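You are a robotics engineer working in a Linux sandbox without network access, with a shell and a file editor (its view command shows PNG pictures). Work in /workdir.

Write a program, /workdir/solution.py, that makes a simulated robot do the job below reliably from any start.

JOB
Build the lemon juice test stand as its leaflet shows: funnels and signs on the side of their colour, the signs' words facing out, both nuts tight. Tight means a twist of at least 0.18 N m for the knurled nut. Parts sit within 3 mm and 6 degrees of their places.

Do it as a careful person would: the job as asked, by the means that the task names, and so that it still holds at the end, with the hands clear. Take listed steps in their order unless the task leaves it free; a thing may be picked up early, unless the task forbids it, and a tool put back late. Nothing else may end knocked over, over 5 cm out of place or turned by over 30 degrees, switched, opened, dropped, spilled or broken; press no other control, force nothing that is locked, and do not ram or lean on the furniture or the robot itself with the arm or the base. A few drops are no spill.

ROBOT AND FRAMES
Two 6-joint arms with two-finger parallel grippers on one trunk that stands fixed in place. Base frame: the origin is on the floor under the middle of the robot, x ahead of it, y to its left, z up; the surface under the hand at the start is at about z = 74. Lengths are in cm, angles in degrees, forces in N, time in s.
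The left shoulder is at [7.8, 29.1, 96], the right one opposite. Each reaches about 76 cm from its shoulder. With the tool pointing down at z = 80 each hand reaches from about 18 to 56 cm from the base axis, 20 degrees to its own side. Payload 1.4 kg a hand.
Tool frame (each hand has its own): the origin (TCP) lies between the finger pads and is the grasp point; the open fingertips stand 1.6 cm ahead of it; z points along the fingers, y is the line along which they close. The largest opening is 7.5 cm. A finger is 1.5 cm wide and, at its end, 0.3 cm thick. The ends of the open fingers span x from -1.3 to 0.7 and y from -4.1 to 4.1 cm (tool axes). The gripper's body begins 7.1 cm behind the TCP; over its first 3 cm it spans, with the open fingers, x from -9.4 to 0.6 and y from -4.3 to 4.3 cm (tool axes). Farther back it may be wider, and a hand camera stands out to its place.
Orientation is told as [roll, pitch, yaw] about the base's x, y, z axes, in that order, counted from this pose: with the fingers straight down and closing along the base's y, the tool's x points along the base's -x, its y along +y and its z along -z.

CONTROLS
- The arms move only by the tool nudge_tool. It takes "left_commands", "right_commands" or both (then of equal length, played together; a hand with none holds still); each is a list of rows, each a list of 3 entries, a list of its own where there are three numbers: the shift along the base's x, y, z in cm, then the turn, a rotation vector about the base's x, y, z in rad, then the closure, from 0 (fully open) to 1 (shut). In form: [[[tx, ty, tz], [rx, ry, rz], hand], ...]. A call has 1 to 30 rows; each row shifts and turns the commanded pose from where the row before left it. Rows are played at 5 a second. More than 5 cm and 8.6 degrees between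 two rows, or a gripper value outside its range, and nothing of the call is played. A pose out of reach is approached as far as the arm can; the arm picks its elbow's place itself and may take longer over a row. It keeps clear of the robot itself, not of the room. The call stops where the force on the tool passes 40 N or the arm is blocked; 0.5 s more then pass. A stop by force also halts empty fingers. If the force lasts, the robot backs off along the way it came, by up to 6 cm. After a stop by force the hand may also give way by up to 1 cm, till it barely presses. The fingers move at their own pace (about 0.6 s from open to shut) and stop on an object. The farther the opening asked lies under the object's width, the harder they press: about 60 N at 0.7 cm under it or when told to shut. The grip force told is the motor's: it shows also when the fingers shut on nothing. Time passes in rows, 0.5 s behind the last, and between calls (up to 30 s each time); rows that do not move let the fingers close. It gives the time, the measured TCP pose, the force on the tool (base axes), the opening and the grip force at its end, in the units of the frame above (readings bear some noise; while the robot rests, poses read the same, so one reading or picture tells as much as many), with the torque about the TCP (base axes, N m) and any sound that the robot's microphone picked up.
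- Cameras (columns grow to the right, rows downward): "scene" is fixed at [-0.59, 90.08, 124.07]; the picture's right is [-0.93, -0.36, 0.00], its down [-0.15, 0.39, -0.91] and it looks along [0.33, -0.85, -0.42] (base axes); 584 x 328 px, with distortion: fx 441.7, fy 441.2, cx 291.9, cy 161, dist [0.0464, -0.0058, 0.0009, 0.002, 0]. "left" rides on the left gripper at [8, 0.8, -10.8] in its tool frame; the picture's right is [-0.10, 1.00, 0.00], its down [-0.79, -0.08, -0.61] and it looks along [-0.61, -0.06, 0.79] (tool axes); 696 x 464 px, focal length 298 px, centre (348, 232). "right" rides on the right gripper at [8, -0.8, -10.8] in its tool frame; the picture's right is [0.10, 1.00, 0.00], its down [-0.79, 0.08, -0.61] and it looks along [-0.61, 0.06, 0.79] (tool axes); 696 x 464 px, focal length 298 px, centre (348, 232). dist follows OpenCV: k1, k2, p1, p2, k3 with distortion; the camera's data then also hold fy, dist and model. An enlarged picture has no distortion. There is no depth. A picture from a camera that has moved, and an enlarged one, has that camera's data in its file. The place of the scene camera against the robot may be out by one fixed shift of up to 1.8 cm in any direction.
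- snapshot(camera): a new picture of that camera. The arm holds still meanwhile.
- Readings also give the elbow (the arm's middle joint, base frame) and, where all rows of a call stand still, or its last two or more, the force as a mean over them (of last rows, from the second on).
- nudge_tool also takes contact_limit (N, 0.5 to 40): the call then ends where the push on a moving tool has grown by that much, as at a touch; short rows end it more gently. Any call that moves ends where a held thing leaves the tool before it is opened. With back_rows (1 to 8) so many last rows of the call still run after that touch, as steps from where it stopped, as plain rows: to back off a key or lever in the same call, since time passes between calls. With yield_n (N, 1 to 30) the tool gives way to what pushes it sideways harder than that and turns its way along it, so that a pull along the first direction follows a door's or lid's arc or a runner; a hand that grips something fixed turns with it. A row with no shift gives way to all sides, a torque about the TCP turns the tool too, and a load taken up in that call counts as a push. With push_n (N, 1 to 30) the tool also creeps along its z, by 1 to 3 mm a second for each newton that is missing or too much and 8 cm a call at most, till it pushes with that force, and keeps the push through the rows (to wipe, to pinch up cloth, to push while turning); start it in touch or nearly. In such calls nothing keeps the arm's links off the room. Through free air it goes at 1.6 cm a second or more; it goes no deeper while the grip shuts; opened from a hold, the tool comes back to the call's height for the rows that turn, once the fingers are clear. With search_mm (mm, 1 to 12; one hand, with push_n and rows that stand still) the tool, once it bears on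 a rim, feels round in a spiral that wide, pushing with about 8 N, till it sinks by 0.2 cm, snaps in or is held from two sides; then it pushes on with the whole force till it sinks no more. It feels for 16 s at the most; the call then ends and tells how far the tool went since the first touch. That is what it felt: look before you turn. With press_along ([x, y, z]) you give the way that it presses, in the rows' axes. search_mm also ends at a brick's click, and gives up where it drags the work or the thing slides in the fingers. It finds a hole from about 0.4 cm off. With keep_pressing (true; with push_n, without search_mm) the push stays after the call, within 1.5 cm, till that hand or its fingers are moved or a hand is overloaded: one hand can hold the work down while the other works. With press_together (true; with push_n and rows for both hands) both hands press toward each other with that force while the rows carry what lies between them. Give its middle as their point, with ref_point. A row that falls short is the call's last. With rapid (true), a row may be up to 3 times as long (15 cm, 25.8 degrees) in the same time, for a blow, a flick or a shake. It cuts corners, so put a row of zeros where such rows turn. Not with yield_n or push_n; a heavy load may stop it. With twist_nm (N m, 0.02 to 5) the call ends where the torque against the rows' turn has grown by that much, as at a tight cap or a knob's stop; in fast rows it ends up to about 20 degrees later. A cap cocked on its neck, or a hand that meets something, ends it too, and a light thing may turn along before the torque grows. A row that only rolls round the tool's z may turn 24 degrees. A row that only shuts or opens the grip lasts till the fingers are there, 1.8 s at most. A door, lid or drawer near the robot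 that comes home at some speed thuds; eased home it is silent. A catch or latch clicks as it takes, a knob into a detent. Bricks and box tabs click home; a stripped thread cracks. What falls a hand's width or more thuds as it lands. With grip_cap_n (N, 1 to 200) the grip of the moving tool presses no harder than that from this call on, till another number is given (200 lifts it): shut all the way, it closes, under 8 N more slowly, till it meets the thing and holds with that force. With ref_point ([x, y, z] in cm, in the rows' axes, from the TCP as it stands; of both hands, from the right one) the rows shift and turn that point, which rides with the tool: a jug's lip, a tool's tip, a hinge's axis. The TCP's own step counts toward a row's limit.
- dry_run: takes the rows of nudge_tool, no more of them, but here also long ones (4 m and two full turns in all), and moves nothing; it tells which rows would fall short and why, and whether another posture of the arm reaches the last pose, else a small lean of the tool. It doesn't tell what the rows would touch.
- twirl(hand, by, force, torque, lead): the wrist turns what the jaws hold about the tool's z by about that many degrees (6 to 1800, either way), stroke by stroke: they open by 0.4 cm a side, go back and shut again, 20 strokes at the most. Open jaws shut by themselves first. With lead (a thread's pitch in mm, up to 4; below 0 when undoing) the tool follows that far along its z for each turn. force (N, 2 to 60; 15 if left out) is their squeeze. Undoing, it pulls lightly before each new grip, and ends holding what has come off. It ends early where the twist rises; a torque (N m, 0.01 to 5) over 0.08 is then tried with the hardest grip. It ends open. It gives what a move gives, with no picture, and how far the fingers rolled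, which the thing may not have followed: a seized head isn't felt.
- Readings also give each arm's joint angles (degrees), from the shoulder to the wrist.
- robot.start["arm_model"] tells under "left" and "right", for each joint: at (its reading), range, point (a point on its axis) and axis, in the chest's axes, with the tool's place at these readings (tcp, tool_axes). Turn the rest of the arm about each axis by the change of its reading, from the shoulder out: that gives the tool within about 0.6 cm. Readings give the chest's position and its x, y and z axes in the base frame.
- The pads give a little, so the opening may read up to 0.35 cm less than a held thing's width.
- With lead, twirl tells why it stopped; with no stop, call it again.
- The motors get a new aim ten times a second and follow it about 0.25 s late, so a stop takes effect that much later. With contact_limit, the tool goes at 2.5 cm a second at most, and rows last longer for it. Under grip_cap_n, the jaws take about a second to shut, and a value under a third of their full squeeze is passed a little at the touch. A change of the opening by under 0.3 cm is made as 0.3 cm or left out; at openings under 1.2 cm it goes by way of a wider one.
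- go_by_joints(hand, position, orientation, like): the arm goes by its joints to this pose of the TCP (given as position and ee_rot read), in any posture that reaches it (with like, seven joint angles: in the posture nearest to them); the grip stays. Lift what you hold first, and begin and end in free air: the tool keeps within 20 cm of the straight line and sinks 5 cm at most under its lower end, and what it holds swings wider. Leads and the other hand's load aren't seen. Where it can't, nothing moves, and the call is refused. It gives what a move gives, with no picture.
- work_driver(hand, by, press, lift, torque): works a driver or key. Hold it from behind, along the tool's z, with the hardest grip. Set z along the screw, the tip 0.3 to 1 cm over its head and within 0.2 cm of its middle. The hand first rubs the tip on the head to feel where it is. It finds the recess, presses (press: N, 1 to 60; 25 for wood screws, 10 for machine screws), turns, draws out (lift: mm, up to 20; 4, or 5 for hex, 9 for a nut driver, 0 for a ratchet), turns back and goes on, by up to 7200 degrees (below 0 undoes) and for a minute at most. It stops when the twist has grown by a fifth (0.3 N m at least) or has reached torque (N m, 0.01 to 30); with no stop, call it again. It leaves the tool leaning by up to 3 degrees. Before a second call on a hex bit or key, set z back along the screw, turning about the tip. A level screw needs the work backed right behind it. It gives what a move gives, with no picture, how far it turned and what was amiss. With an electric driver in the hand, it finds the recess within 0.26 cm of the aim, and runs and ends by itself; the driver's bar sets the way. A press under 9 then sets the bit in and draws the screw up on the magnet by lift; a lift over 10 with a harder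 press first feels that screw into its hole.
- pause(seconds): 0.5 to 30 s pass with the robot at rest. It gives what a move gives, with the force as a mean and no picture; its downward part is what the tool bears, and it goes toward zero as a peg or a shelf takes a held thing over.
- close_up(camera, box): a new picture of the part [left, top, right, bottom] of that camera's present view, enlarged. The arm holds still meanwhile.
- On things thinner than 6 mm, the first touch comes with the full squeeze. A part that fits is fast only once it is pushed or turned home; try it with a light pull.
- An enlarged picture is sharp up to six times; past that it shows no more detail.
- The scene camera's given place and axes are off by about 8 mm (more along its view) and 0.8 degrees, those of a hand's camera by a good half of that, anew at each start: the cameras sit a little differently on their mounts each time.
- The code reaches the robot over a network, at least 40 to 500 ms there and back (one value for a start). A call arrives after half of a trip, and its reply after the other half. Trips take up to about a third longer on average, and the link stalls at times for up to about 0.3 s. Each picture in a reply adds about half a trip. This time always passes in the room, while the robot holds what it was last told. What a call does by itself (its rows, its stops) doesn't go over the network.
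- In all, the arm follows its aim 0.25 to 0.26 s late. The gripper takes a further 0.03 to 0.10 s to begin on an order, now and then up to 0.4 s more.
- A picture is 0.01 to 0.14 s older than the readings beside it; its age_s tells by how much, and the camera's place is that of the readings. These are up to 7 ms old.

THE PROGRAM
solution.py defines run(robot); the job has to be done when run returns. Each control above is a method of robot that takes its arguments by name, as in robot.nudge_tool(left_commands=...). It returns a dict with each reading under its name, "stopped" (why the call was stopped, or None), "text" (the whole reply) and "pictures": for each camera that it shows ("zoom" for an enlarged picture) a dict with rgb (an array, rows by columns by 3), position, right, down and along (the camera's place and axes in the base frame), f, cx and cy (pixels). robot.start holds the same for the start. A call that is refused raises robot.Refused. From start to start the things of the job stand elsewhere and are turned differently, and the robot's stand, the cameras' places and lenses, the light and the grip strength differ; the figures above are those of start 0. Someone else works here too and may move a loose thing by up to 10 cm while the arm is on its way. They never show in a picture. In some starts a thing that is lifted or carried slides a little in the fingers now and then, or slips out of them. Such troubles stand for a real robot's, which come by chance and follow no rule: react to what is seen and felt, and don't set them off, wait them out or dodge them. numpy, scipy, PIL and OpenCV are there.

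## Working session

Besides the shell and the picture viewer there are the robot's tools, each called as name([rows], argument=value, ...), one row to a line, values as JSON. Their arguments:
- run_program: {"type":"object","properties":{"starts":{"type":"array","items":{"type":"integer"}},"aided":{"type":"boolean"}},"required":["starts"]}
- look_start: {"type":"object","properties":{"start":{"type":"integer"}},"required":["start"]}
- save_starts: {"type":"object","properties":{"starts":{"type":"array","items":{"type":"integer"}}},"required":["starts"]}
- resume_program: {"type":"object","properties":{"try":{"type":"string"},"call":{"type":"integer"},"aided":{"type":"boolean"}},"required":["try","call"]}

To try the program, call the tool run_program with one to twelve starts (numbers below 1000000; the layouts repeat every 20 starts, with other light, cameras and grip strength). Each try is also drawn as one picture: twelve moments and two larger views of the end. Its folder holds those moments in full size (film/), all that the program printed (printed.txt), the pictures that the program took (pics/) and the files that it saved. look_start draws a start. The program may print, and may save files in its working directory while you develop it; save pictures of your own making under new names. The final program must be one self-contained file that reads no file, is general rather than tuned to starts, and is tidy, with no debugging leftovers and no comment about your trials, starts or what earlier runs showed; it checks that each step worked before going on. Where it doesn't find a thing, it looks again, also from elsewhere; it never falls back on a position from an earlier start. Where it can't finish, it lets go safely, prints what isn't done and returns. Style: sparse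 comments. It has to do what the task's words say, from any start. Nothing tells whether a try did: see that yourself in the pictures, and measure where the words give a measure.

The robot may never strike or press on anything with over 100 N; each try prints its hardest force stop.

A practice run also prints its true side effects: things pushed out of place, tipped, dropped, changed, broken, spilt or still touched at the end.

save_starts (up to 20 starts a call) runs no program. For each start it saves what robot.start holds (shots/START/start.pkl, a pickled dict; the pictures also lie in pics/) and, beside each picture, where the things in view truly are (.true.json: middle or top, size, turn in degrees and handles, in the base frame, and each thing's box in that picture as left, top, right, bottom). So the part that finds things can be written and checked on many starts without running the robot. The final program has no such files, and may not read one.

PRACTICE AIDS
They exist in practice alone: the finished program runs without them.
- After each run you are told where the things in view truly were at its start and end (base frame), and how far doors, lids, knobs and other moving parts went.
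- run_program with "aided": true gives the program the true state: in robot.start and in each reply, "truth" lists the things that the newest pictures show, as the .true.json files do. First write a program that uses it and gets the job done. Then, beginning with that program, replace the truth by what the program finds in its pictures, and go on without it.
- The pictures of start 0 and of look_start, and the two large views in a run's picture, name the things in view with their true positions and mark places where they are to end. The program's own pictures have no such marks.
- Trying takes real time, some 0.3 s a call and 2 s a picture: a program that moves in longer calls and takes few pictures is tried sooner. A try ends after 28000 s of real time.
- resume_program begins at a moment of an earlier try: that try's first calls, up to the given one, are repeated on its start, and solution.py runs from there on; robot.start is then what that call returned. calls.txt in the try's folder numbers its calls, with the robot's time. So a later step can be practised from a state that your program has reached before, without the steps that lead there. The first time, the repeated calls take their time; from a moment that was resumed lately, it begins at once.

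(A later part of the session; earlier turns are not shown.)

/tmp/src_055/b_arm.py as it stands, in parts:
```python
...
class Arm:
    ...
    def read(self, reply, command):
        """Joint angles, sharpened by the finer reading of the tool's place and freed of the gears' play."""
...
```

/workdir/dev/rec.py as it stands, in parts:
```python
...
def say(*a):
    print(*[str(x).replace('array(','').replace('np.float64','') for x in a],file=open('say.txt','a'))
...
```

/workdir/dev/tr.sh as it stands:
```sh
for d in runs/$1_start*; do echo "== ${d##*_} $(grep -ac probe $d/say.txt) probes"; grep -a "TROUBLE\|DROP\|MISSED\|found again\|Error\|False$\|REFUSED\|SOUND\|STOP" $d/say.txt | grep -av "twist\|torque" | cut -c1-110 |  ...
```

run_program(starts=[176,177,178,179,180,181,182,183], aided=true)

```text
start 176: the program ran to its end; ended at 1721 s after 885 calls; force stops 0; side effects: none; picture: runs/056_start176/film.png
truly, at the start (base frame, cm): marble slab middle [49.2, 11.6, 75.1], turned -87.0 degrees; funnel bridge middle [32.5, 11.2, 74.6], turned -88.0 degrees; square post middle [50.5, 40.8, 81.4], turned -91.0 degrees; test glass middle [22.4, 17.8, 77.8], turned 78.0 degrees; blue sign middle [44.6, 32.8, 77.7], turned -91.0 degrees; blue funnel middle [57.2, -27.9, 76.7], turned 72.0 degrees; pip sieve middle [34.6, -16.1, 75.6], turned 25.0 degrees; reamer cone middle [22.7, 3.8, 76.7], turned 164.0 degrees; square post middle [50.4, 33.6, 81.4], turned -91.0 degrees; test glass middle [37.7, 37.9, 77.8], turned 58.0 degrees; red sign middle [44.7, 41.6, 77.7], turned -91.0 degrees; red funnel middle [51.1, -12.1, 76.7], turned -99.0 degrees; pip sieve middle [34.7, -30.5, 75.6], turned 97.0 degrees; reamer cone middle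 [24.2, -19.1, 76.7], turned 15.0 degrees; knurled nut middle [28.9, 51.6, 74.8], turned -150.0 degrees; knurled nut middle [56.4, 40.4, 74.8], turned -71.0 degrees
truly, at the end (base frame, cm): marble slab middle [49.2, 11.6, 75.1], turned -87.0 degrees; funnel bridge middle [50.2, 11.7, 87.0], turned -87.0 degrees; square post middle [49.6, 24.1, 81.6], turned -89.0 degrees; test glass middle [50.6, 6.4, 79.3], turned 171.0 degrees; blue sign middle [44.6, 22.1, 77.5], turned -87.0 degrees; blue funnel middle [49.1, 16.8, 87.9], turned -87.0 degrees; pip sieve middle [50.6, 6.4, 91.2], turned 94.0 degrees; reamer cone middle [50.6, 6.3, 92.7], turned 94.0 degrees; square post middle [50.9, -0.8, 81.6], turned -89.0 degrees; test glass middle [50.0, 16.9, 79.3], turned 16.0 degrees; red sign middle [45.6, 0.6, 77.5], turned -87.0 degrees; red funnel middle [49.6, 6.4, 87.9], turned -87.0 degrees; pip sieve middle [50.0, 16.8, 91.2], turned -177.0 degrees; reamer cone middle [50.0, 16.8, 92.7], turned 93.0 degrees; knurled nut middle [49.6, 24.1, 88.4], turned -97.0 degrees; knurled nut middle [50.9, -0.8, 88.4], turned -96.0 degrees
The stand is built.

start 177: the program ran to its end; ended at 2173 s after 1204 calls; force stops 0; side effects: none; picture: runs/056_start177/film.png
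truly, at the start (base frame, cm): marble slab middle [51.7, -1.5, 75.1], turned -95.0 degrees; funnel bridge middle [33.4, -1.1, 74.6], turned 76.0 degrees; square post middle [53.3, 29.4, 81.4], turned -94.0 degrees; test glass middle [57.8, 41.5, 77.8], turned 97.0 degrees; blue sign middle [46.9, 21.8, 77.7], turned -94.0 degrees; blue funnel middle [57.2, -36.8, 76.7], turned -97.0 degrees; pip sieve middle [40.0, -26.0, 75.6], turned -72.0 degrees; reamer cone middle [29.6, -21.2, 76.7], turned -116.0 degrees; square post middle [52.8, 22.2, 81.4], turned -94.0 degrees; test glass middle [30.6, 31.3, 77.8], turned -173.0 degrees; red sign middle [47.6, 30.6, 77.7], turned -94.0 degrees; red funnel middle [55.6, -23.9, 76.7], turned -106.0 degrees; pip sieve middle [41.4, -43.9, 75.6], turned -159.0 degrees; reamer cone middle [55.2, -48.5, 76.7], turned 119.0 degrees; knurled nut middle [41.0, 17.3, 74.8], turned 141.0 degrees; knurled nut middle [63.9, 39.2, 74.8], turned 81.0 degrees
truly, at the end (base frame, cm): marble slab middle [51.7, -1.5, 75.1], turned -95.0 degrees; funnel bridge middle [52.6, -1.7, 87.0], turned 85.0 degrees; square post middle [53.8, 10.8, 81.6], turned -98.0 degrees; test glass middle [53.1, 3.6, 79.3], turned 62.0 degrees; blue sign middle [48.5, 9.6, 77.5], turned -95.0 degrees; blue funnel middle [52.2, 3.6, 87.9], turned -94.0 degrees; pip sieve middle [52.3, -6.7, 91.2], turned -95.0 degrees; reamer cone middle [52.3, -6.7, 92.7], turned -95.0 degrees; square post middle [51.7, -14.1, 81.6], turned 173.0 degrees; test glass middle [52.2, -6.8, 79.3], turned 154.0 degrees; red sign middle [46.6, -11.9, 77.5], turned -95.0 degrees; red funnel middle [51.4, -6.7, 87.9], turned -94.0 degrees; pip sieve middle [53.2, 3.6, 91.2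], turned 176.0 degrees; reamer cone middle [53.3, 3.6, 92.7], turned 176.0 degrees; knurled nut middle [51.7, -14.1, 88.4], turned 60.0 degrees; knurled nut middle [53.8, 10.8, 88.4], turned 9.0 degrees
The stand is built.

start 178: the program ran to its end; ended at 1843 s after 846 calls; force stops 0; side effects: none; picture: runs/056_start178/film.png
truly, at the start (base frame, cm): marble slab middle [48.4, 1.6, 75.1], turned -91.0 degrees; funnel bridge middle [33.3, 3.9, 74.6], turned -97.0 degrees; square post middle [52.6, 32.9, 81.4], turned -93.0 degrees; test glass middle [28.0, 22.7, 77.8], turned 75.0 degrees; blue sign middle [46.3, 25.3, 77.7], turned -93.0 degrees; blue funnel middle [64.9, -39.6, 76.7], turned -104.0 degrees; pip sieve middle [38.1, -22.4, 75.6], turned -90.0 degrees; reamer cone middle [46.0, -31.5, 76.7], turned 104.0 degrees; square post middle [52.2, 25.7, 81.4], turned -93.0 degrees; test glass middle [38.7, 22.8, 77.8], turned -106.0 degrees; red sign middle [46.9, 34.1, 77.7], turned -93.0 degrees; red funnel middle [52.2, -19.4, 76.7], turned -89.0 degrees; pip sieve middle [41.3, -41.0, 75.6], turned 98.0 degrees; reamer cone middle [27.9, -15.6, 76.7], turned -140.0 degrees; knurled nut middle [29.9, 43.2, 74.8], turned 101.0 degrees; knurled nut middle [33.8, 33.2, 74.8], turned -10.0 degrees
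truly, at the end (base frame, cm): marble slab middle [48.4, 1.6, 75.1], turned -91.0 degrees; funnel bridge middle [49.4, 1.6, 87.0], turned -91.0 degrees; square post middle [49.6, 14.0, 81.6], turned -93.0 degrees; test glass middle [49.4, 6.8, 79.3], turned 90.0 degrees; blue sign middle [44.4, 12.4, 77.5], turned -91.0 degrees; blue funnel middle [48.6, 6.9, 87.9], turned -90.0 degrees; pip sieve middle [49.4, -3.4, 91.2], turned -92.0 degrees; reamer cone middle [49.6, 7.0, 92.7], turned 178.0 degrees; square post middle [49.2, -10.9, 81.6], turned 177.0 degrees; test glass middle [49.3, -3.6, 79.3], turned -136.0 degrees; red sign middle [44.0, -9.1, 77.5], turned -92.0 degrees; red funnel middle [48.4, -3.5, 87.9], turned -91.0 degrees; pip sieve middle [49.6, 7.0, 91.2], turned 88.0 degrees; reamer cone middle [49.4, -3.4, 92.7], turned 178.0 degrees; knurled nut middle [49.6, 14.0, 88.4], turned -103.0 degrees; knurled nut middle [49.2, -10.9, 88.4], turned -87.0 degrees
The stand is built.

start 179: the program ran to its end; ended at 2272 s after 1062 calls; force stops 0; side effects: none; picture: runs/056_start179/film.png
truly, at the start (base frame, cm): marble slab middle [54.9, 7.7, 75.1], turned -85.0 degrees; funnel bridge middle [43.1, 7.7, 74.6], turned -91.0 degrees; square post middle [61.0, 39.3, 81.4], turned -111.0 degrees; test glass middle [72.7, 42.4, 77.8], turned -79.0 degrees; blue sign middle [52.7, 33.9, 77.7], turned -111.0 degrees; blue funnel middle [64.9, -34.3, 76.7], turned 176.0 degrees; pip sieve middle [49.3, -15.6, 75.6], turned -96.0 degrees; reamer cone middle [38.4, -33.7, 76.7], turned 50.0 degrees; square post middle [58.4, 32.6, 81.4], turned -111.0 degrees; test glass middle [42.9, 43.0, 77.8], turned 63.0 degrees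; red sign middle [55.9, 42.1, 77.7], turned -111.0 degrees; red funnel middle [61.6, -15.7, 76.7], turned -90.0 degrees; pip sieve middle [49.4, -31.5, 75.6], turned -80.0 degrees; reamer cone middle [36.3, -11.2, 76.7], turned 170.0 degrees; knurled nut middle [34.9, 4.0, 74.8], turned 48.0 degrees; knurled nut middle [34.0, 33.6, 74.8], turned -13.0 degrees
truly, at the end (base frame, cm): marble slab middle [54.9, 7.7, 75.1], turned -85.0 degrees; funnel bridge middle [55.9, 7.8, 87.0], turned -85.0 degrees; square post middle [54.8, 20.2, 81.6], turned -88.0 degrees; test glass middle [55.5, 12.9, 79.3], turned -92.0 degrees; blue sign middle [49.8, 18.0, 77.5], turned -85.0 degrees; blue funnel middle [54.5, 12.9, 87.9], turned -86.0 degrees; pip sieve middle [56.4, 2.4, 91.2], turned -86.0 degrees; reamer cone middle [55.5, 12.9, 92.7], turned 95.0 degrees; square post middle [57.0, -4.7, 81.6], turned -178.0 degrees; test glass middle [56.4, 2.6, 79.3], turned 21.0 degrees; red sign middle [51.7, -3.5, 77.5], turned -85.0 degrees; red funnel middle [55.5, 2.5, 87.9], turned -85.0 degrees; pip sieve middle [55.5, 12.9, 91.2], turned 5.0 degrees; reamer cone middle [56.4, 2.4, 92.7], turned -176.0 degrees; knurled nut middle [57.0, -4.7, 88.4], turned 2.0 degrees; knurled nut middle [54.8, 20.2, 88.4], turned 54.0 degrees
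The stand is built.

start 180: the program ran to its end; ended at 1666 s after 843 calls; force stops 0; side effects: none; picture: runs/056_start180/film.png
truly, at the start (base frame, cm): marble slab middle [44.0, 4.0, 75.1], turned -101.0 degrees; funnel bridge middle [30.9, 4.5, 74.6], turned -90.0 degrees; square post middle [52.0, 36.6, 81.4], turned -79.0 degrees; test glass middle [27.8, 44.2, 77.8], turned -43.0 degrees; blue sign middle [47.8, 27.7, 77.7], turned -79.0 degrees; blue funnel middle [66.7, -37.2, 76.7], turned -74.0 degrees; pip sieve middle [36.3, -21.1, 75.6], turned 177.0 degrees; reamer cone middle [21.5, 0.7, 76.7], turned 163.0 degrees; square post middle [53.3, 29.5, 81.4], turned -79.0 degrees; test glass middle [27.2, 35.1, 77.8], turned 159.0 degrees; red sign middle [46.1, 36.3, 77.7], turned -79.0 degrees; red funnel middle [53.4, -21.8, 76.7], turned -118.0 degrees; pip sieve middle [30.1, -34.3, 75.6], turned -23.0 degrees; reamer cone middle [40.6, -33.1, 76.7], turned -130.0 degrees; knurled nut middle [35.6, 23.3, 74.8], turned -103.0 degrees; knurled nut middle [23.8, 7.9, 74.8], turned 1.0 degrees
truly, at the end (base frame, cm): marble slab middle [44.0, 4.0, 75.1], turned -101.0 degrees; funnel bridge middle [45.0, 3.9, 87.0], turned -101.0 degrees; square post middle [47.3, 16.0, 81.6], turned -103.0 degrees; test glass middle [45.9, 8.9, 79.3], turned -99.0 degrees; blue sign middle [41.9, 15.3, 77.5], turned -101.0 degrees; blue funnel middle [45.0, 9.2, 87.9], turned -102.0 degrees; pip sieve middle [43.9, -1.1, 91.2], turned -101.0 degrees; reamer cone middle [43.9, -1.1, 92.7], turned 79.0 degrees; square post middle [42.7, -8.5, 81.6], turned -103.0 degrees; test glass middle [44.0, -1.3, 79.3], turned 103.0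 degrees; red sign middle [37.9, -5.8, 77.5], turned -101.0 degrees; red funnel middle [43.1, -1.0, 87.9], turned -102.0 degrees; pip sieve middle [45.9, 9.1, 91.2], turned -11.0 degrees; reamer cone middle [46.0, 9.1, 92.7], turned -101.0 degrees; knurled nut middle [47.3, 16.0, 88.4], turned 111.0 degrees; knurled nut middle [42.7, -8.5, 88.4], turned 4.0 degrees
The stand is built.

start 181: the program ran to its end; ended at 1687 s after 813 calls; force stops 0; side effects: none; picture: runs/056_start181/film.png
truly, at the start (base frame, cm): marble slab middle [44.3, -4.1, 75.1], turned -87.0 degrees; funnel bridge middle [28.2, -7.0, 74.6], turned -89.0 degrees; square post middle [49.5, 25.7, 81.4], turned -102.0 degrees; test glass middle [56.4, -1.3, 77.8], turned 109.0 degrees; blue sign middle [42.1, 19.1, 77.7], turned -102.0 degrees; blue funnel middle [55.5, -44.3, 76.7], turned 89.0 degrees; pip sieve middle [38.8, -25.3, 75.6], turned -91.0 degrees; reamer cone middle [25.4, -30.7, 76.7], turned -48.0 degrees; square post middle [47.9, 18.7, 81.4], turned -102.0 degrees; test glass middle [48.9, 37.4, 77.8], turned -65.0 degrees; red sign middle [44.0, 27.7, 77.7], turned -102.0 degrees; red funnel middle [50.8, -26.5, 76.7], turned 85.0 degrees; pip sieve middle [41.3, -38.9, 75.6], turned -85.0 degrees; reamer cone middle [28.9, -43.0, 76.7], turned -43.0 degrees; knurled nut middle [55.3, 7.1, 74.8], turned 172.0 degrees; knurled nut middle [33.4, 12.8, 74.8], turned 47.0 degrees
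truly, at the end (base frame, cm): marble slab middle [44.3, -4.1, 75.1], turned -87.0 degrees; funnel bridge middle [45.3, -4.1, 87.0], turned -87.0 degrees; square post middle [44.6, 8.3, 81.6], turned -88.0 degrees; test glass middle [45.7, -9.3, 79.3], turned 112.0 degrees; blue sign middle [39.5, 6.4, 77.5], turned -87.0 degrees; blue funnel middle [44.0, 0.9, 87.9], turned -87.0 degrees; pip sieve middle [45.7, -9.3, 91.2], turned -88.0 degrees; reamer cone middle [45.8, -9.3, 92.7], turned -88.0 degrees; square post middle [46.0, -16.5, 81.6], turned -179.0 degrees; test glass middle [44.9, 1.1, 79.3], turned -121.0 degrees; red sign middle [40.5, -15.2, 77.5], turned -87.0 degrees; red funnel middle [44.7, -9.3, 87.9], turned -84.0 degrees; pip sieve middle [44.8, 1.0, 91.2], turned -88.0 degrees; reamer cone middle [44.8, 0.9, 92.7], turned 93.0 degrees; knurled nut middle [46.0, -16.5, 88.4], turned -141.0 degrees; knurled nut middle [44.6, 8.3, 88.4], turned -5.0 degrees
truly, parts that move: right fridge door turns from 0 (shut) to 100 (open) degrees: 0 at the start, 0 to 0 on the way, 0 at the end
The stand is built.

start 182: the program ran to its end; ended at 2006 s after 925 calls; force stops 0; side effects: none; picture: runs/056_start182/film.png
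truly, at the start (base frame, cm): marble slab middle [47.9, 8.8, 75.1], turned -94.0 degrees; funnel bridge middle [32.6, 8.6, 74.6], turned -101.0 degrees; square post middle [49.1, 39.5, 81.4], turned -84.0 degrees; test glass middle [22.8, 22.5, 77.8], turned 170.0 degrees; blue sign middle [44.2, 31.0, 77.7], turned -84.0 degrees; blue funnel middle [63.2, -26.7, 76.7], turned 7.0 degrees; pip sieve middle [39.8, -14.0, 75.6], turned -93.0 degrees; reamer cone middle [29.8, -19.7, 76.7], turned 104.0 degrees; square post middle [49.9, 32.4, 81.4], turned -84.0 degrees; test glass middle [59.0, 50.7, 77.8], turned 119.0 degrees; red sign middle [43.2, 39.7, 77.7], turned -84.0 degrees; red funnel middle [51.6, -12.6, 76.7], turned -93.0 degrees; pip sieve middle [40.3, -30.5, 75.6], turned 64.0 degrees; reamer cone middle [26.3, -28.1, 76.7], turned -52.0 degrees; knurled nut middle [22.8, 14.8, 74.8], turned -20.0 degrees; knurled nut middle [30.6, 26.9, 74.8], turned -155.0 degrees
truly, at the end (base frame, cm): marble slab middle [47.9, 8.8, 75.1], turned -94.0 degrees; funnel bridge middle [48.8, 8.7, 87.0], turned -94.0 degrees; square post middle [49.8, 21.1, 81.6], turned -96.0 degrees; test glass middle [48.5, 3.6, 79.3], turned -120.0 degrees; blue sign middle [44.5, 19.8, 77.5], turned -94.0 degrees; blue funnel middle [48.4, 14.0, 87.9], turned -95.0 degrees; pip sieve middle [48.7, 3.4, 91.2], turned -93.0 degrees; reamer cone middle [48.7, 3.4, 92.7], turned 87.0 degrees; square post middle [48.1, -3.7, 81.6], turned -96.0 degrees; test glass middle [49.3, 13.9, 79.3], turned 86.0 degrees; red sign middle [43.0, -1.7, 77.5], turned -94.0 degrees; red funnel middle [47.6, 3.5, 87.9], turned -94.0 degrees; pip sieve middle [49.4, 13.9, 91.2], turned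 176.0 degrees; reamer cone middle [49.4, 13.9, 92.7], turned -4.0 degrees; knurled nut middle [48.1, -3.7, 88.4], turned -73.0 degrees; knurled nut middle [49.8, 21.1, 88.4], turned 95.0 degrees
The stand is built.

start 183: the program ran to its end; ended at 2135 s after 1035 calls; force stops 0; side effects: none; picture: runs/056_start183/film.png
truly, at the start (base frame, cm): marble slab middle [58.3, -2.9, 75.1], turned -76.0 degrees; funnel bridge middle [38.9, -14.5, 74.6], turned -91.0 degrees; square post middle [62.1, 32.5, 81.4], turned -74.0 degrees; test glass middle [36.4, 6.2, 77.8], turned 34.0 degrees; blue sign middle [58.7, 23.2, 77.7], turned -74.0 degrees; blue funnel middle [63.3, -38.7, 76.7], turned -70.0 degrees; pip sieve middle [48.3, -27.5, 75.6], turned -89.0 degrees; reamer cone middle [38.7, -35.2, 76.7], turned -153.0 degrees; square post middle [64.1, 25.5, 81.4], turned -74.0 degrees; test glass middle [43.0, 16.4, 77.8], turned 123.0 degrees; red sign middle [56.3, 31.7, 77.7], turned -74.0 degrees; red funnel middle [60.0, -25.2, 76.7], turned -87.0 degrees; pip sieve middle [49.4, -47.3, 75.6], turned 26.0 degrees; reamer cone middle [35.6, -44.3, 76.7], turned 27.0 degrees; knurled nut middle [46.4, 27.3, 74.8], turned 107.0 degrees; knurled nut middle [36.8, 34.8, 74.8], turned -94.0 degrees
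truly, at the end (base frame, cm): marble slab middle [58.3, -2.9, 75.1], turned -76.0 degrees; funnel bridge middle [59.2, -2.5, 87.0], turned -75.0 degrees; square post middle [56.2, 9.5, 81.6], turned -78.0 degrees; test glass middle [60.5, -7.7, 79.3], turned -12.0 degrees; blue sign middle [51.6, 6.6, 77.5], turned -75.0 degrees; blue funnel middle [57.1, 2.3, 87.9], turned -75.0 degrees; pip sieve middle [60.7, -7.6, 91.2], turned -76.0 degrees; reamer cone middle [60.7, -7.6, 92.7], turned -75.0 degrees; square post middle [62.4, -14.7, 81.6], turned -168.0 degrees; test glass middle [57.9, 2.5, 79.3], turned 122.0 degrees; red sign middle [56.9, -14.3, 77.5], turned -76.0 degrees; red funnel middle [59.7, -7.8, 87.9], turned -76.0 degrees; pip sieve middle [58.0, 2.7, 91.2], turned 104.0 degrees; reamer cone middle [58.0, 2.7, 92.7], turned 104.0 degrees; knurled nut middle [56.2, 9.5, 88.4], turned -159.0 degrees; post holder middle [60.5, 28.3, 75.2], turned -74.0 degrees
The stand is built.
```

```bash
cd /workdir && python3 dev/q3.py 56; grep -h -A1 -e CENTRE -e centred runs/056*/say.txt | cut -c1-220 | head -90; sh dev/tr.sh 056; grep -A3 "tighten" runs/056_start183/say.txt | cut -c1-200 | tail -12
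```

```text
056_start176 B [0.  0.5] sieve1 F+0.6,-0.1 S+1.3,+0.4 C+4.3,-1.6 | sieve-1 F+1.0,+1.0 S+1.7,+0.5 | cone1 F+0.6,-0.1 S+1.3,-0.6 C+1.3,-1.6 | cone-1 F+1.0,+0.0 S+0.7,-0.5 C+0.7,-0.5
056_start177 B [-1.  -1.1] sieve1 F+0.8,+0.0 S+0.6,+0.7 | sieve-1 F-0.2,-1.6 S+1.5,-1.9 | cone1 F+0.8,+0.0 S+0.6,+0.7 C+0.6,+0.7 | cone-1 F-0.2,-0.6 S+0.5,+0.1 C+1.5,+0.1
056_start178 B [0.  0.2] sieve1 F+1.2,+1.0 S+1.9,+1.2 | sieve-1 F+0.4,+1.2 S+1.1,+1.2 | cone1 F+0.2,+1.0 S+0.9,+2.2 C+0.9,+2.2 | cone-1 F+0.4,+1.2 S+1.1,+2.2 C+1.1,+2.2
056_start179 B [0.  0.1] sieve1 F+0.8,-0.1 S+1.5,-0.1 | sieve-1 F+0.8,+1.0 S+1.6,+0.3 | cone1 F+0.8,-0.3 S+0.5,-2.1 C+1.5,-2.1 | cone-1 F-0.2,-0.0 S+0.6,-0.7 C+0.6,-0.7
056_start180 B [0.2 0.9] sieve1 F-0.8,+1.2 S-0.9,+2.0 C+1.1,+1.0 | sieve-1 F-0.6,+0.9 S-0.7,+1.9 | cone1 F+0.2,+1.0 S-0.9,+2.0 C-0.9,+2.0 | cone-1 F-0.6,+0.9 S-0.7,+1.9 C+0.3,+1.9
056_start181 B [ 0.  -0.5] sieve1 F+0.5,+0.4 S+2.3,-0.6 | sieve-1 F+0.0,+0.2 S+0.7,-0.5 | cone1 F+0.5,+0.4 S+1.3,-0.6 C+1.3,-0.6 | cone-1 F-1.0,-2.0 S-2.3,-1.5 C-2.3,-2.5
056_start182 B [-1.  -0.3] sieve1 F-0.1,-1.1 S+1.7,-0.4 | sieve-1 F+0.7,+0.0 S+1.4,-0.2 C+2.4,-0.2 | cone1 F-0.1,-1.1 S+1.7,-1.4 C+1.7,-1.4 | cone-1 F+0.7,+0.0 S+1.4,-0.2 C+1.4,-0.2
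056_start183 B [-0.7  1.6] sieve1 F+0.7,+1.3 S+1.7,+1.0 | sieve-1 F-0.1,+1.4 S+0.9,+1.1 | cone1 F+0.7,+1.3 S+1.7,+1.0 C+1.7,+1.0 | cone-1 F-0.1,+1.5 S-0.1,+3.1 C-0.1,+3.1
('funn', 'F') 16 [1.02 1.93]
('siev', 'F') 16 [1.08 1.59]
('siev', 'S') 16 [1.71 2.45]
('siev', 'C') 3 [2.81 4.58]
('cone', 'F') 16 [1.01 2.2 ]
('cone', 'S') 16 [1.78 3.13]
('cone', 'C') 16 [1.94 3.34]
('funn', 'S') 4 [27.35 70.58]
    CENTRE [ 0.32 -0.36 -5.04] [-11.97   3.15   9.05] [-0.01  0.04  6.  ] 820
    TRUE [('marble slab', [49.2, 11.6, 75.1], -87.0, 0), ('funnel bridge', [50.2, 11.7, 87.0], -87.0, 0), ('reamer cone', [50.4, 6.6, 92.8], 93.0, 2), ('reamer cone', [24.2, -19.1, 76.7], 15.0, 0)]
--
    centred [-0.02 -0.   -0.05 -0.99 -0.41  0.47]
    base bridge 0.91 0.78 57 [-0.01 -0.06 -0.02  0.15  0.15  0.22]
    CENTRE [ 0.05 -0.06 -5.02] [-12.05   3.21   8.92] [0.   0.03 6.  ] 829
    TRUE [('marble slab', [49.2, 11.6, 75.1], -87.0, 0), ('funnel bridge', [50.2, 11.7, 87.0], -87.0, 0), ('reamer cone', [50.7, 6.3, 92.7], 94.0, 1), ('reamer cone', [24.2, -19.1, 76.7], 15.0, 0)]
--
    CENTRE [-0.05 -0.15 -4.83] [-11.12   2.82  10.33] [0.02 0.02 6.  ] 867
    TRUE [('marble slab', [49.2, 11.6, 75.1], -87.0, 0), ('funnel bridge', [50.2, 11.7, 87.0], -87.0, 0), ('reamer cone', [50.6, 6.3, 92.7], 94.0, 0), ('reamer cone', [50.0, 16.9, 92.7], 93.0, 0)]
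--
    centred [-0.01  0.01  0.02 -0.45  0.17 -0.16]
    base bridge 0.9 0.81 79 [ 0.02  0.   -0.02  0.04 -0.04  0.05]
    CENTRE [-0.    0.   -4.83] [-11.08   2.92  10.33] [0.01 0.02 6.  ] 874
    TRUE [('marble slab', [49.2, 11.6, 75.1], -87.0, 0), ('funnel bridge', [50.2, 11.7, 87.0], -87.0, 0), ('reamer cone', [50.6, 6.3, 92.7], 94.0, 0), ('reamer cone', [50.0, 16.8, 92.7], 93.0, 0)]
--
    CENTRE [ 0.03 -0.16 -4.93] [-8.97 -8.8   8.74] [ 0.01 -0.04  6.  ] 1147
    TRUE [('marble slab', [51.7, -1.5, 75.1], -95.0, 0), ('funnel bridge', [52.6, -1.7, 87.0], 85.0, 0), ('reamer cone', [52.3, -6.6, 92.7], -94.0, 1), ('reamer cone', [55.2, -48.5, 76.7], 119.0, 0)]
--
    centred [-0.03  0.05  0.05 -0.24 -0.05 -0.12]
    base bridge 0.8 0.47 71 [-0.    0.01 -0.02  0.04  0.01  0.01]
    CENTRE [ 0.04 -0.06 -4.94] [-8.99 -8.74  8.78] [ 0.02 -0.05  6.  ] 1154
    TRUE [('marble slab', [51.7, -1.5, 75.1], -95.0, 0), ('funnel bridge', [52.6, -1.7, 87.0], 85.0, 0), ('reamer cone', [52.3, -6.7, 92.7], -95.0, 1), ('reamer cone', [55.2, -48.5, 76.7], 119.0, 0)]
--
    CENTRE [-0.05  0.18 -4.82] [-9.87 -9.76  5.63] [-0.   -0.03  6.  ] 1186
    TRUE [('marble slab', [51.7, -1.5, 75.1], -95.0, 0), ('funnel bridge', [52.7, -1.7, 87.0], 85.0, 0), ('reamer cone', [52.4, -6.7, 92.7], -95.0, 0), ('reamer cone', [53.3, 3.4, 92.7], 176.0, 0)]
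--
    centred [-0.02 -0.02  0.08  0.45  0.14  0.33]
    base bridge 0.87 0.64 41 [-0.06  0.03 -0.04  0.02 -0.02  0.05]
    CENTRE [-0.05  0.05 -4.89] [-9.8  -9.86  5.58] [-0.01 -0.03  6.  ] 1193
    TRUE [('marble slab', [51.7, -1.5, 75.1], -95.0, 0), ('funnel bridge', [52.6, -1.7, 87.0], 85.0, 0), ('reamer cone', [52.3, -6.7, 92.7], -95.0, 0), ('reamer cone', [53.3, 3.6, 92.7], 176.0, 0)]
--
    CENTRE [-0.12 -0.06 -4.89] [-12.03  -3.58   8.83] [ 0.02 -0.04  6.  ] 790
    TRUE [('marble slab', [48.4, 1.6, 75.1], -91.0, 0), ('funnel bridge', [49.3, 1.6, 87.0], -91.0, 0), ('reamer cone', [46.0, -31.5, 76.7], 104.0, 0), ('reamer cone', [49.5, -3.4, 92.7], 178.0, 1)]
--
    centred [-0.01  0.06  0.01 -0.09  0.17  0.11]
    base bridge 0.81 0.42 84 [-0.02 -0.01 -0.04  0.04 -0.05  0.05]
    CENTRE [-0.01 -0.07 -4.91] [-11.99  -3.59   8.88] [ 0.02 -0.04  6.  ] 799
    TRUE [('marble slab', [48.4, 1.6, 75.1], -91.0, 0), ('funnel bridge', [49.3, 1.6, 87.0], -91.0, 0), ('reamer cone', [46.0, -31.5, 76.7], 104.0, 0), ('reamer cone', [49.4, -3.4, 92.7], 178.0, 1)]
--
    CENTRE [-0.18 -0.11 -4.99] [ -2.77 -13.66   5.3 ] [ 0.02 -0.04  6.  ] 834
    TRUE [('marble slab', [48.4, 1.6, 75.1], -91.0, 0), ('funnel bridge', [49.4, 1.6, 87.0], -91.0, 0), ('reamer cone', [49.6, 7.0, 92.7], 178.0, 1), ('reamer cone', [49.4, -3.4, 92.7], 178.0, 0)]
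--
    CENTRE [ 0.22 -0.31 -4.85] [-9.49  9.84  6.24] [0.   0.03 6.  ] 964
    TRUE [('marble slab', [54.9, 7.7, 75.1], -85.0, 0), ('funnel bridge', [55.9, 7.8, 87.0], -85.0, 0), ('reamer cone', [38.4, -33.7, 76.7], 50.0, 0), ('reamer cone', [56.3, 2.7, 92.7], -176.0, 1)]
--
    centred [-0.01  0.03  0.11 -0.82 -0.34 -0.35]
    base bridge 0.91 0.71 33 [ 0.01 -0.15 -0.06 -0.02  0.03 -0.1 ]
    CENTRE [-0.   -0.15 -4.96] [-9.45 10.    6.04] [0.01 0.03 6.  ] 974
    TRUE [('marble slab', [54.9, 7.7, 75.1], -85.0, 0), ('funnel bridge', [55.9, 7.8, 87.0], -85.0, 0), ('reamer cone', [38.4, -33.7, 76.7], 50.0, 0), ('reamer cone', [56.5, 2.5, 92.8], -176.0, 1)]
--
    centred [ 0.03  0.1   0.2  -0.51  0.   -0.21]
    see cone 0.8 0.72 73 [-0.07  0.09 -0.07 -0.17  0.1  -0.11]
--
    CENTRE [ 0.27 -0.25 -4.93] [-12.72   3.24   7.66] [-0.    0.03  6.  ] 1044
    TRUE [('marble slab', [54.9, 7.7, 75.1], -85.0, 0), ('funnel bridge', [55.8, 7.8, 87.0], -85.0, 0), ('reamer cone', [55.3, 13.1, 92.8], 95.0, 2), ('reamer cone', [56.4, 2.4, 92.7], -176.0, 0)]
--
    centred [-0.02 -0.01  0.02 -0.51 -0.41 -0.3 ]
    base bridge 0.88 0.65 86 [ 0.04  0.01 -0.03 -0.06  0.07 -0.04]
    CENTRE [ 0.06  0.01 -4.93] [-12.76   3.36   7.54] [0.01 0.04 6.  ] 1051
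    TRUE [('marble slab', [54.9, 7.7, 75.1], -85.0, 0), ('funnel bridge', [55.9, 7.8, 87.0], -85.0, 0), ('reamer cone', [55.5, 12.9, 92.8], 95.0, 2), ('reamer cone', [56.5, 2.4, 92.7], -176.0, 0)]
--
    CENTRE [ 0.05  0.02 -4.75] [ -4.69 -12.15   7.45] [ 0.03 -0.06  6.  ] 780
    TRUE [('marble slab', [44.0, 4.0, 75.1], -101.0, 0), ('funnel bridge', [45.0, 3.8, 87.0], -101.0, 0), ('reamer cone', [44.0, -1.0, 92.7], 79.0, 1), ('reamer cone', [40.6, -33.1, 76.7], -130.0, 0)]
--
    CENTRE [ 0.19  0.05 -4.96] [-10.44  -8.27   7.07] [ 0.01 -0.04  6.  ] 815
    TRUE [('marble slab', [44.0, 4.0, 75.1], -101.0, 0), ('funnel bridge', [44.9, 3.9, 87.0], -101.0, 0), ('reamer cone', [43.9, -1.1, 92.7], 79.0, 0), ('reamer cone', [45.9, 9.2, 92.8], -101.0, 0)]
--
    centred [-0.05  0.02  0.45  0.37 -0.71 -0.09]
    base bridge 0.86 0.68 30 [ 0.04  0.1  -0.   -0.09  0.02 -0.05]
    CENTRE [ 0.11  0.1  -5.12] [-10.52  -8.25   6.98] [ 0.01 -0.03  6.  ] 827
    TRUE [('marble slab', [44.0, 4.0, 75.1], -101.0, 0), ('funnel bridge', [44.9, 3.9, 87.0], -101.0, 0), ('reamer cone', [43.9, -1.1, 92.7], 79.0, 0), ('reamer cone', [46.0, 9.2, 92.9], -101.0, 0)]
--
    centred [-0.06  0.01  0.1   0.42 -0.43  0.05]
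    see cone 0.82 0.77 76 [ 0.01 -0.23  0.02  0.46  0.2  -0.16]
--
    CENTRE [-0.13  0.01 -4.91] [-10.3   -3.43  11.39] [ 0.04 -0.06  6.  ] 759
    TRUE [('marble slab', [44.3, -4.1, 75.1], -87.0, 0), ('funnel bridge', [45.3, -4.1, 87.0], -87.0, 0), ('reamer cone', [45.8, -9.3, 92.7], -88.0, 0)]
--
    centred [-0.01 -0.02  0.01  0.05  0.3   0.03]
    base bridge 0.79 0.66 75 [-0.03 -0.01  0.   -0.05 -0.07 -0.03]
    CENTRE [-0.07  0.03 -4.9 ] [-10.25  -3.44  11.44] [ 0.03 -0.05  6.  ] 767
    TRUE [('marble slab', [44.3, -4.1, 75.1], -87.0, 0), ('funnel bridge', [45.3, -4.1, 87.0], -87.0, 0), ('reamer cone', [45.7, -9.3, 92.7], -88.0, 0)]
--
    CENTRE [ 0.17  0.17 -4.95] [ -1.58 -12.53   8.77] [ 0.03 -0.05  6.  ] 802
    TRUE [('marble slab', [44.3, -4.1, 75.1], -87.0, 0), ('funnel bridge', [45.3, -4.1, 87.0], -87.0, 0), ('reamer cone', [45.8, -9.3, 92.7], -88.0, 0), ('reamer cone', [44.9, 1.0, 92.8], 93.0, 2)]
--
    CENTRE [-0.01 -0.04 -5.06] [-1.43 12.4   8.74] [0.07 0.04 6.  ] 873
    TRUE [('marble slab', [47.9, 8.8, 75.1], -94.0, 0), ('funnel bridge', [48.9, 8.7, 87.0], -94.0, 0), ('reamer cone', [48.8, 3.4, 92.7], 86.0, 2), ('reamer cone', [26.3, -28.1, 76.7], -52.0, 0)]
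--
== start176 15 probes
      1     TROUBLE the nut is not where it was
      1     found again nut 1.54 [22.47 45.2  74.81] 0
== start177 25 probes
      1     TROUBLE the glass is not where it was
      1     found again glass 1.3 [28.33 24.72 77.89] 0
      1     TROUBLE the slab can't be made out
      1     TROUBLE the fingers missed the bridge
      1     TROUBLE the bridge is not where it was
      1     found again bridge 1.38 [35.55 20.1  74.64] 0
      1     TROUBLE the bridge does not go in
== start178 15 probes
      1     TROUBLE the red funnel has not stayed where it was put
      1     found again red funnel 1.19 [32.36 -5.59 76.81] 0
== start179 16 probes
      1     TROUBLE the red funnel has not stayed where it was put
      1     found again red funnel 1.29 [ 35.84 -23.01  76.55] 0
== start180 16 probes
      1     TROUBLE the slab can't be made out
      1     TROUBLE the blue funnel is not where it was
      1     found again blue funnel 1.29 [ 67.   -36.81  76.63] 0
== start181 15 probes
== start182 15 probes
      1    STOP 465 stopped in row 29 (right hand): the held thing left the tool; the commanded pose is now the measur
== start183 16 probes
   tighten 6.0 0.05 2.42
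    TRUE [('knurled nut', [62.4, -14.7, 88.4], 26.0, 0), ('knurled nut', [56.2, 9.5, 88.4], -143.0, 0)]
   tighten 12.0 -0.12 2.34
    TRUE [('knurled nut', [62.4, -14.7, 88.4], 26.0, 0), ('knurled nut', [56.2, 9.5, 88.4], -143.0, 0)]
   tighten 18.0 0.22 2.3
    TRUE [('knurled nut', [62.4, -14.7, 88.4], 26.0, 0), ('knurled nut', [56.2, 9.5, 88.4], -145.0, 0)]
   tighten 24.0 0.29 2.3
    TRUE [('knurled nut', [62.4, -14.7, 88.4], 26.0, 0), ('knurled nut', [56.2, 9.5, 88.4], -150.0, 0)]
   tighten 30.0 0.44 2.3
    TRUE [('knurled nut', [62.5, -14.7, 88.4], 26.0, 1), ('knurled nut', [56.3, 9.5, 88.4], -154.0, 1)]
CK 770 nut-1 1679.3 1044 115
1679.3 771 red funnel [('pick', 'right', 35, [ 60.81, -26.03])), ('seat', 'right', 35, [60.62, -8.3 ]))]
```

```bash
cd /workdir && grep -n "FUNNEL_TOP\|BRIDGE_TOP" src/c_shapes.py | head -4; cat > dev/q4.py <<'E'
import re,glob,sys,numpy as np
np.set_printoptions(precision=2,suppress=True,linewidth=200)
rows=[]
for f in sorted(glob.glob(f'runs/{int(sys.argv[1]):03d}_start*/say.txt')):
    L=open(f).read().split('\n')
    for i,l in enumerate(L):
        if 'CENTRE' in l:
            v=[np.array(x.split(),float) for x in re.findall(r'\[(.*?)\]',l)];T=eval(L[i+1].split('TRUE')[1])
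            b=[t for t in T if 'bridge' in t[0]];s=[t for t in T if 'slab' in t[0]]
            if not b or not s: continue
            b=b[0];s=s[0]
            cs=[t for t in T if 'cone' in t[0] and t[1][2]>90]
            a=np.radians(s[2]);R=np.array([[np.cos(a),-np.sin(a)],[np.sin(a),np.cos(a)]])
            sgn=1 if not any('cone1' in x for x in L[:i]) else -1
            nom=np.array(s[1][:2])+R@[5.2*sgn,1]; nb=np.array(b[1][:2])+R@[5.2*sgn,0]
            c=min(cs,key=lambda t:np.hypot(*(t[1][:2]-nom)))
            rows.append((f[10:18],v[0],v[1],v[2],nb-c[1][:2],nom-c[1][:2],c[1][2],c[3]))
H=float(sys.argv[2])
E=[]
for n,m,eye,ax,tb,ts,z,tilt in rows:
    los=m[:2]-eye[:2]/eye[2]*(m[2]+H+(z-92.7)*0); axx=ax[:2]*H/6
    u=-eye[:2]/np.hypot(*eye[:2]);w=np.array([-u[1],u[0]])
    e=[m[:2]-tb,los-tb,m[:2]+axx-tb,los+axx-tb];E.append([[x@u,x@w] for x in e])
    print(n,m,eye,'true',tb,z,tilt,np.array(E[-1]).ravel())
E=np.array(E);print(E.mean(0).ravel(),E.std(0).ravel(),np.sqrt((E**2).sum(2).mean(0)))
print('true rms',np.sqrt(np.mean([r[4]@r[4] for r in rows])))
E
python3 dev/q4.py 56 4.85
```

```text
72:POST_WOOD, POST_TOP, BRIDGE_TOP, FUNNEL_TOP, NUT_TOP = 11.8, 14.0, 1.2, 5.4, 1.6
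90:        [block((-14.2, 14.2), (-2.8, 2.8), (0, BRIDGE_TOP))],
91:        [frame(14.19, 2.79, z, (40, 12)) for z in (0, BRIDGE_TOP)]
92:        + [circle(r, z, n, s * x, 0) for z in (0, BRIDGE_TOP) for s in both for r, x, n in ((1.89, RING_X, 32), (0.355, SOCKET_X, 12))],
tart176/ [ 0.32 -0.36 -5.04] [-11.97   3.15   9.05] true [ 0.07 -0.09] 92.8 2 [ 0.31 -0.2   0.05 -0.2   0.29 -0.17  0.03 -0.17]
tart176/ [ 0.05 -0.06 -5.02] [-12.05   3.21   8.92] true [-0.23  0.21] 92.7 1 [ 0.34 -0.19  0.1  -0.19  0.33 -0.16  0.09 -0.16]
tart176/ [-0.05 -0.15 -4.83] [-11.12   2.82  10.33] true [-0.07 -0.01] 92.7 0 [ 0.06 -0.13  0.08 -0.13  0.07 -0.11  0.09 -0.11]
tart176/ [-0.    0.   -4.83] [-11.08   2.92  10.33] true [-0.07  0.09] 92.7 0 [ 0.09 -0.07  0.12 -0.07  0.1  -0.05  0.12 -0.05]
tart177/ [ 0.03 -0.16 -4.93] [-8.97 -8.8   8.74] true [-0.15 -0.28] 92.7 1 [ 0.21 -0.04  0.1  -0.04  0.2  -0.07  0.08 -0.07]
tart177/ [ 0.04 -0.06 -4.94] [-8.99 -8.74  8.78] true [-0.15 -0.18] 92.7 1 [ 0.22 -0.05  0.09 -0.05  0.21 -0.09  0.08 -0.09]
tart177/ [-0.05  0.18 -4.82] [-9.87 -9.76  5.63] true [-0.15  0.08] 92.7 0 [ 0.14  0.    0.21  0.    0.12 -0.01  0.2  -0.01]
tart177/ [-0.05  0.05 -4.89] [-9.8  -9.86  5.58] true [-0.25 -0.12] 92.7 0 [ 0.26 -0.02  0.16 -0.02  0.24 -0.03  0.14 -0.03]
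tart178/ [-0.12 -0.06 -4.89] [-12.03  -3.58   8.83] true [-0.29 -0.2 ] 92.7 1 [0.2  0.08 0.15 0.08 0.21 0.05 0.15 0.05]
tart178/ [-0.01 -0.07 -4.91] [-11.99  -3.59   8.88] true [-0.19 -0.2 ] 92.7 1 [0.21 0.07 0.13 0.07 0.22 0.04 0.13 0.04]
tart178/ [-0.18 -0.11 -4.99] [ -2.77 -13.66   5.3 ] true [-0.11 -0.2 ] 92.7 1 [ 0.07  0.09 -0.29  0.09  0.05  0.07 -0.32  0.07]
tart179/ [ 0.22 -0.31 -4.85] [-9.49  9.84  6.24] true [ 0.05 -0.08] 92.7 1 [ 0.28 -0.04  0.28 -0.04  0.26 -0.02  0.26 -0.02]
tart179/ [-0.   -0.15 -4.96] [-9.45 10.    6.04] true [-0.15  0.12] 92.8 1 [ 0.3  -0.08  0.05 -0.08  0.28 -0.06  0.03 -0.06]
tart179/ [ 0.27 -0.25 -4.93] [-12.72   3.24   7.66] true [ 0.05 -0.12] 92.8 2 [ 0.25 -0.07  0.11 -0.07  0.24 -0.05  0.11 -0.05]
tart179/ [ 0.06  0.01 -4.93] [-12.76   3.36   7.54] true [-0.05  0.08] 92.8 2 [ 0.13 -0.04 -0.01 -0.04  0.13 -0.01 -0.01 -0.01]
tart180/ [ 0.05  0.02 -4.75] [ -4.69 -12.15   7.45] true [ 0.01 -0.3 ] 92.7 1 [0.32 0.08 0.49 0.08 0.28 0.04 0.46 0.04]
tart180/ [ 0.19  0.05 -4.96] [-10.44  -8.27   7.07] true [-0.01 -0.2 ] 92.8 0 [0.31 0.07 0.1  0.07 0.29 0.04 0.09 0.04]
tart180/ [ 0.11  0.1  -5.12] [-10.52  -8.25   6.98] true [-0.11 -0.2 ] 92.9 0 [ 0.35  0.1  -0.16  0.1   0.35  0.07 -0.17  0.07]
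tart181/ [-0.13  0.01 -4.91] [-10.3   -3.43  11.39] true [-0.23  0.01] 92.7 0 [ 0.09 -0.03  0.04 -0.03  0.11 -0.08  0.05 -0.08]
tart181/ [-0.07  0.03 -4.9 ] [-10.25  -3.44  11.44] true [-0.13  0.01] 92.7 0 [ 0.06  0.    0.01  0.    0.07 -0.04  0.03 -0.04]
tart181/ [ 0.17  0.17 -4.95] [ -1.58 -12.53   8.77] true [0.13 0.09] 92.8 2 [ 0.08 -0.03 -0.06 -0.03  0.04 -0.06 -0.1  -0.06]
tart182/ [-0.01 -0.04 -5.06] [-1.43 12.4   8.74] true [-0.26  0.11] 92.7 2 [ 0.18  0.23 -0.12  0.23  0.15  0.29 -0.14  0.29]
tart182/ [-0.14 -0.01 -4.9 ] [-8.25 10.96  5.51] true [-0.34  0.09] 92.7 1 [0.2  0.1  0.07 0.1  0.2  0.09 0.08 0.09]
tart182/ [-0.08 -0.02 -4.98] [-8.21 10.98  5.54] true [-0.24  0.09] 92.7 1 [ 0.18  0.06 -0.14  0.06  0.19  0.06 -0.13  0.06]
tart183/ [ 0.01  0.06 -4.94] [-11.57  -7.44   5.56] true [-0.24 -0.05] 92.8 1 [ 0.27 -0.05  0.05 -0.05  0.27 -0.08  0.05 -0.08]
tart183/ [-0.09  0.17 -4.95] [-12.15  -7.13   3.74] true [-0.16 -0.15] 92.7 1 [ 0.22  0.25 -0.15  0.25  0.28  0.19 -0.1   0.19]
tart183/ [ 0.06  0.3  -4.98] [-12.12  -7.15   3.79] true [-0.16 -0.25] 92.7 1 [ 0.47  0.37 -0.01  0.37  0.5   0.34  0.02  0.34]
[0.22 0.02 0.05 0.02 0.21 0.01 0.05 0.01] [0.1  0.12 0.15 0.12 0.1  0.12 0.15 0.12] [0.27 0.2  0.26 0.19]
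true rms 0.23196926859613848
```

```bash
cd /workdir && grep -h CENTRE runs/056_start183/say.txt runs/056_start182/say.txt runs/056_start176/say.txt | awk '{print $NF}' | tr '\n' ' '; python3 - <<'E'
import cv2,numpy as np,re
ims=[]
for s,k in ((183,2),(182,0),(176,0),(180,0)):
    c=[l.split()[-1] for l in open(f'runs/056_start{s}/say.txt') if 'CENTRE' in l][k]
    ims.append(cv2.imread(f'runs/056_start{s}/p{c}.png'))
cv2.imwrite('v/c.png',np.vstack([np.hstack(ims[:2]),np.hstack(ims[2:])]))
E
```

```text
967 1002 1014 873 907 914 820 829 867 874 
```

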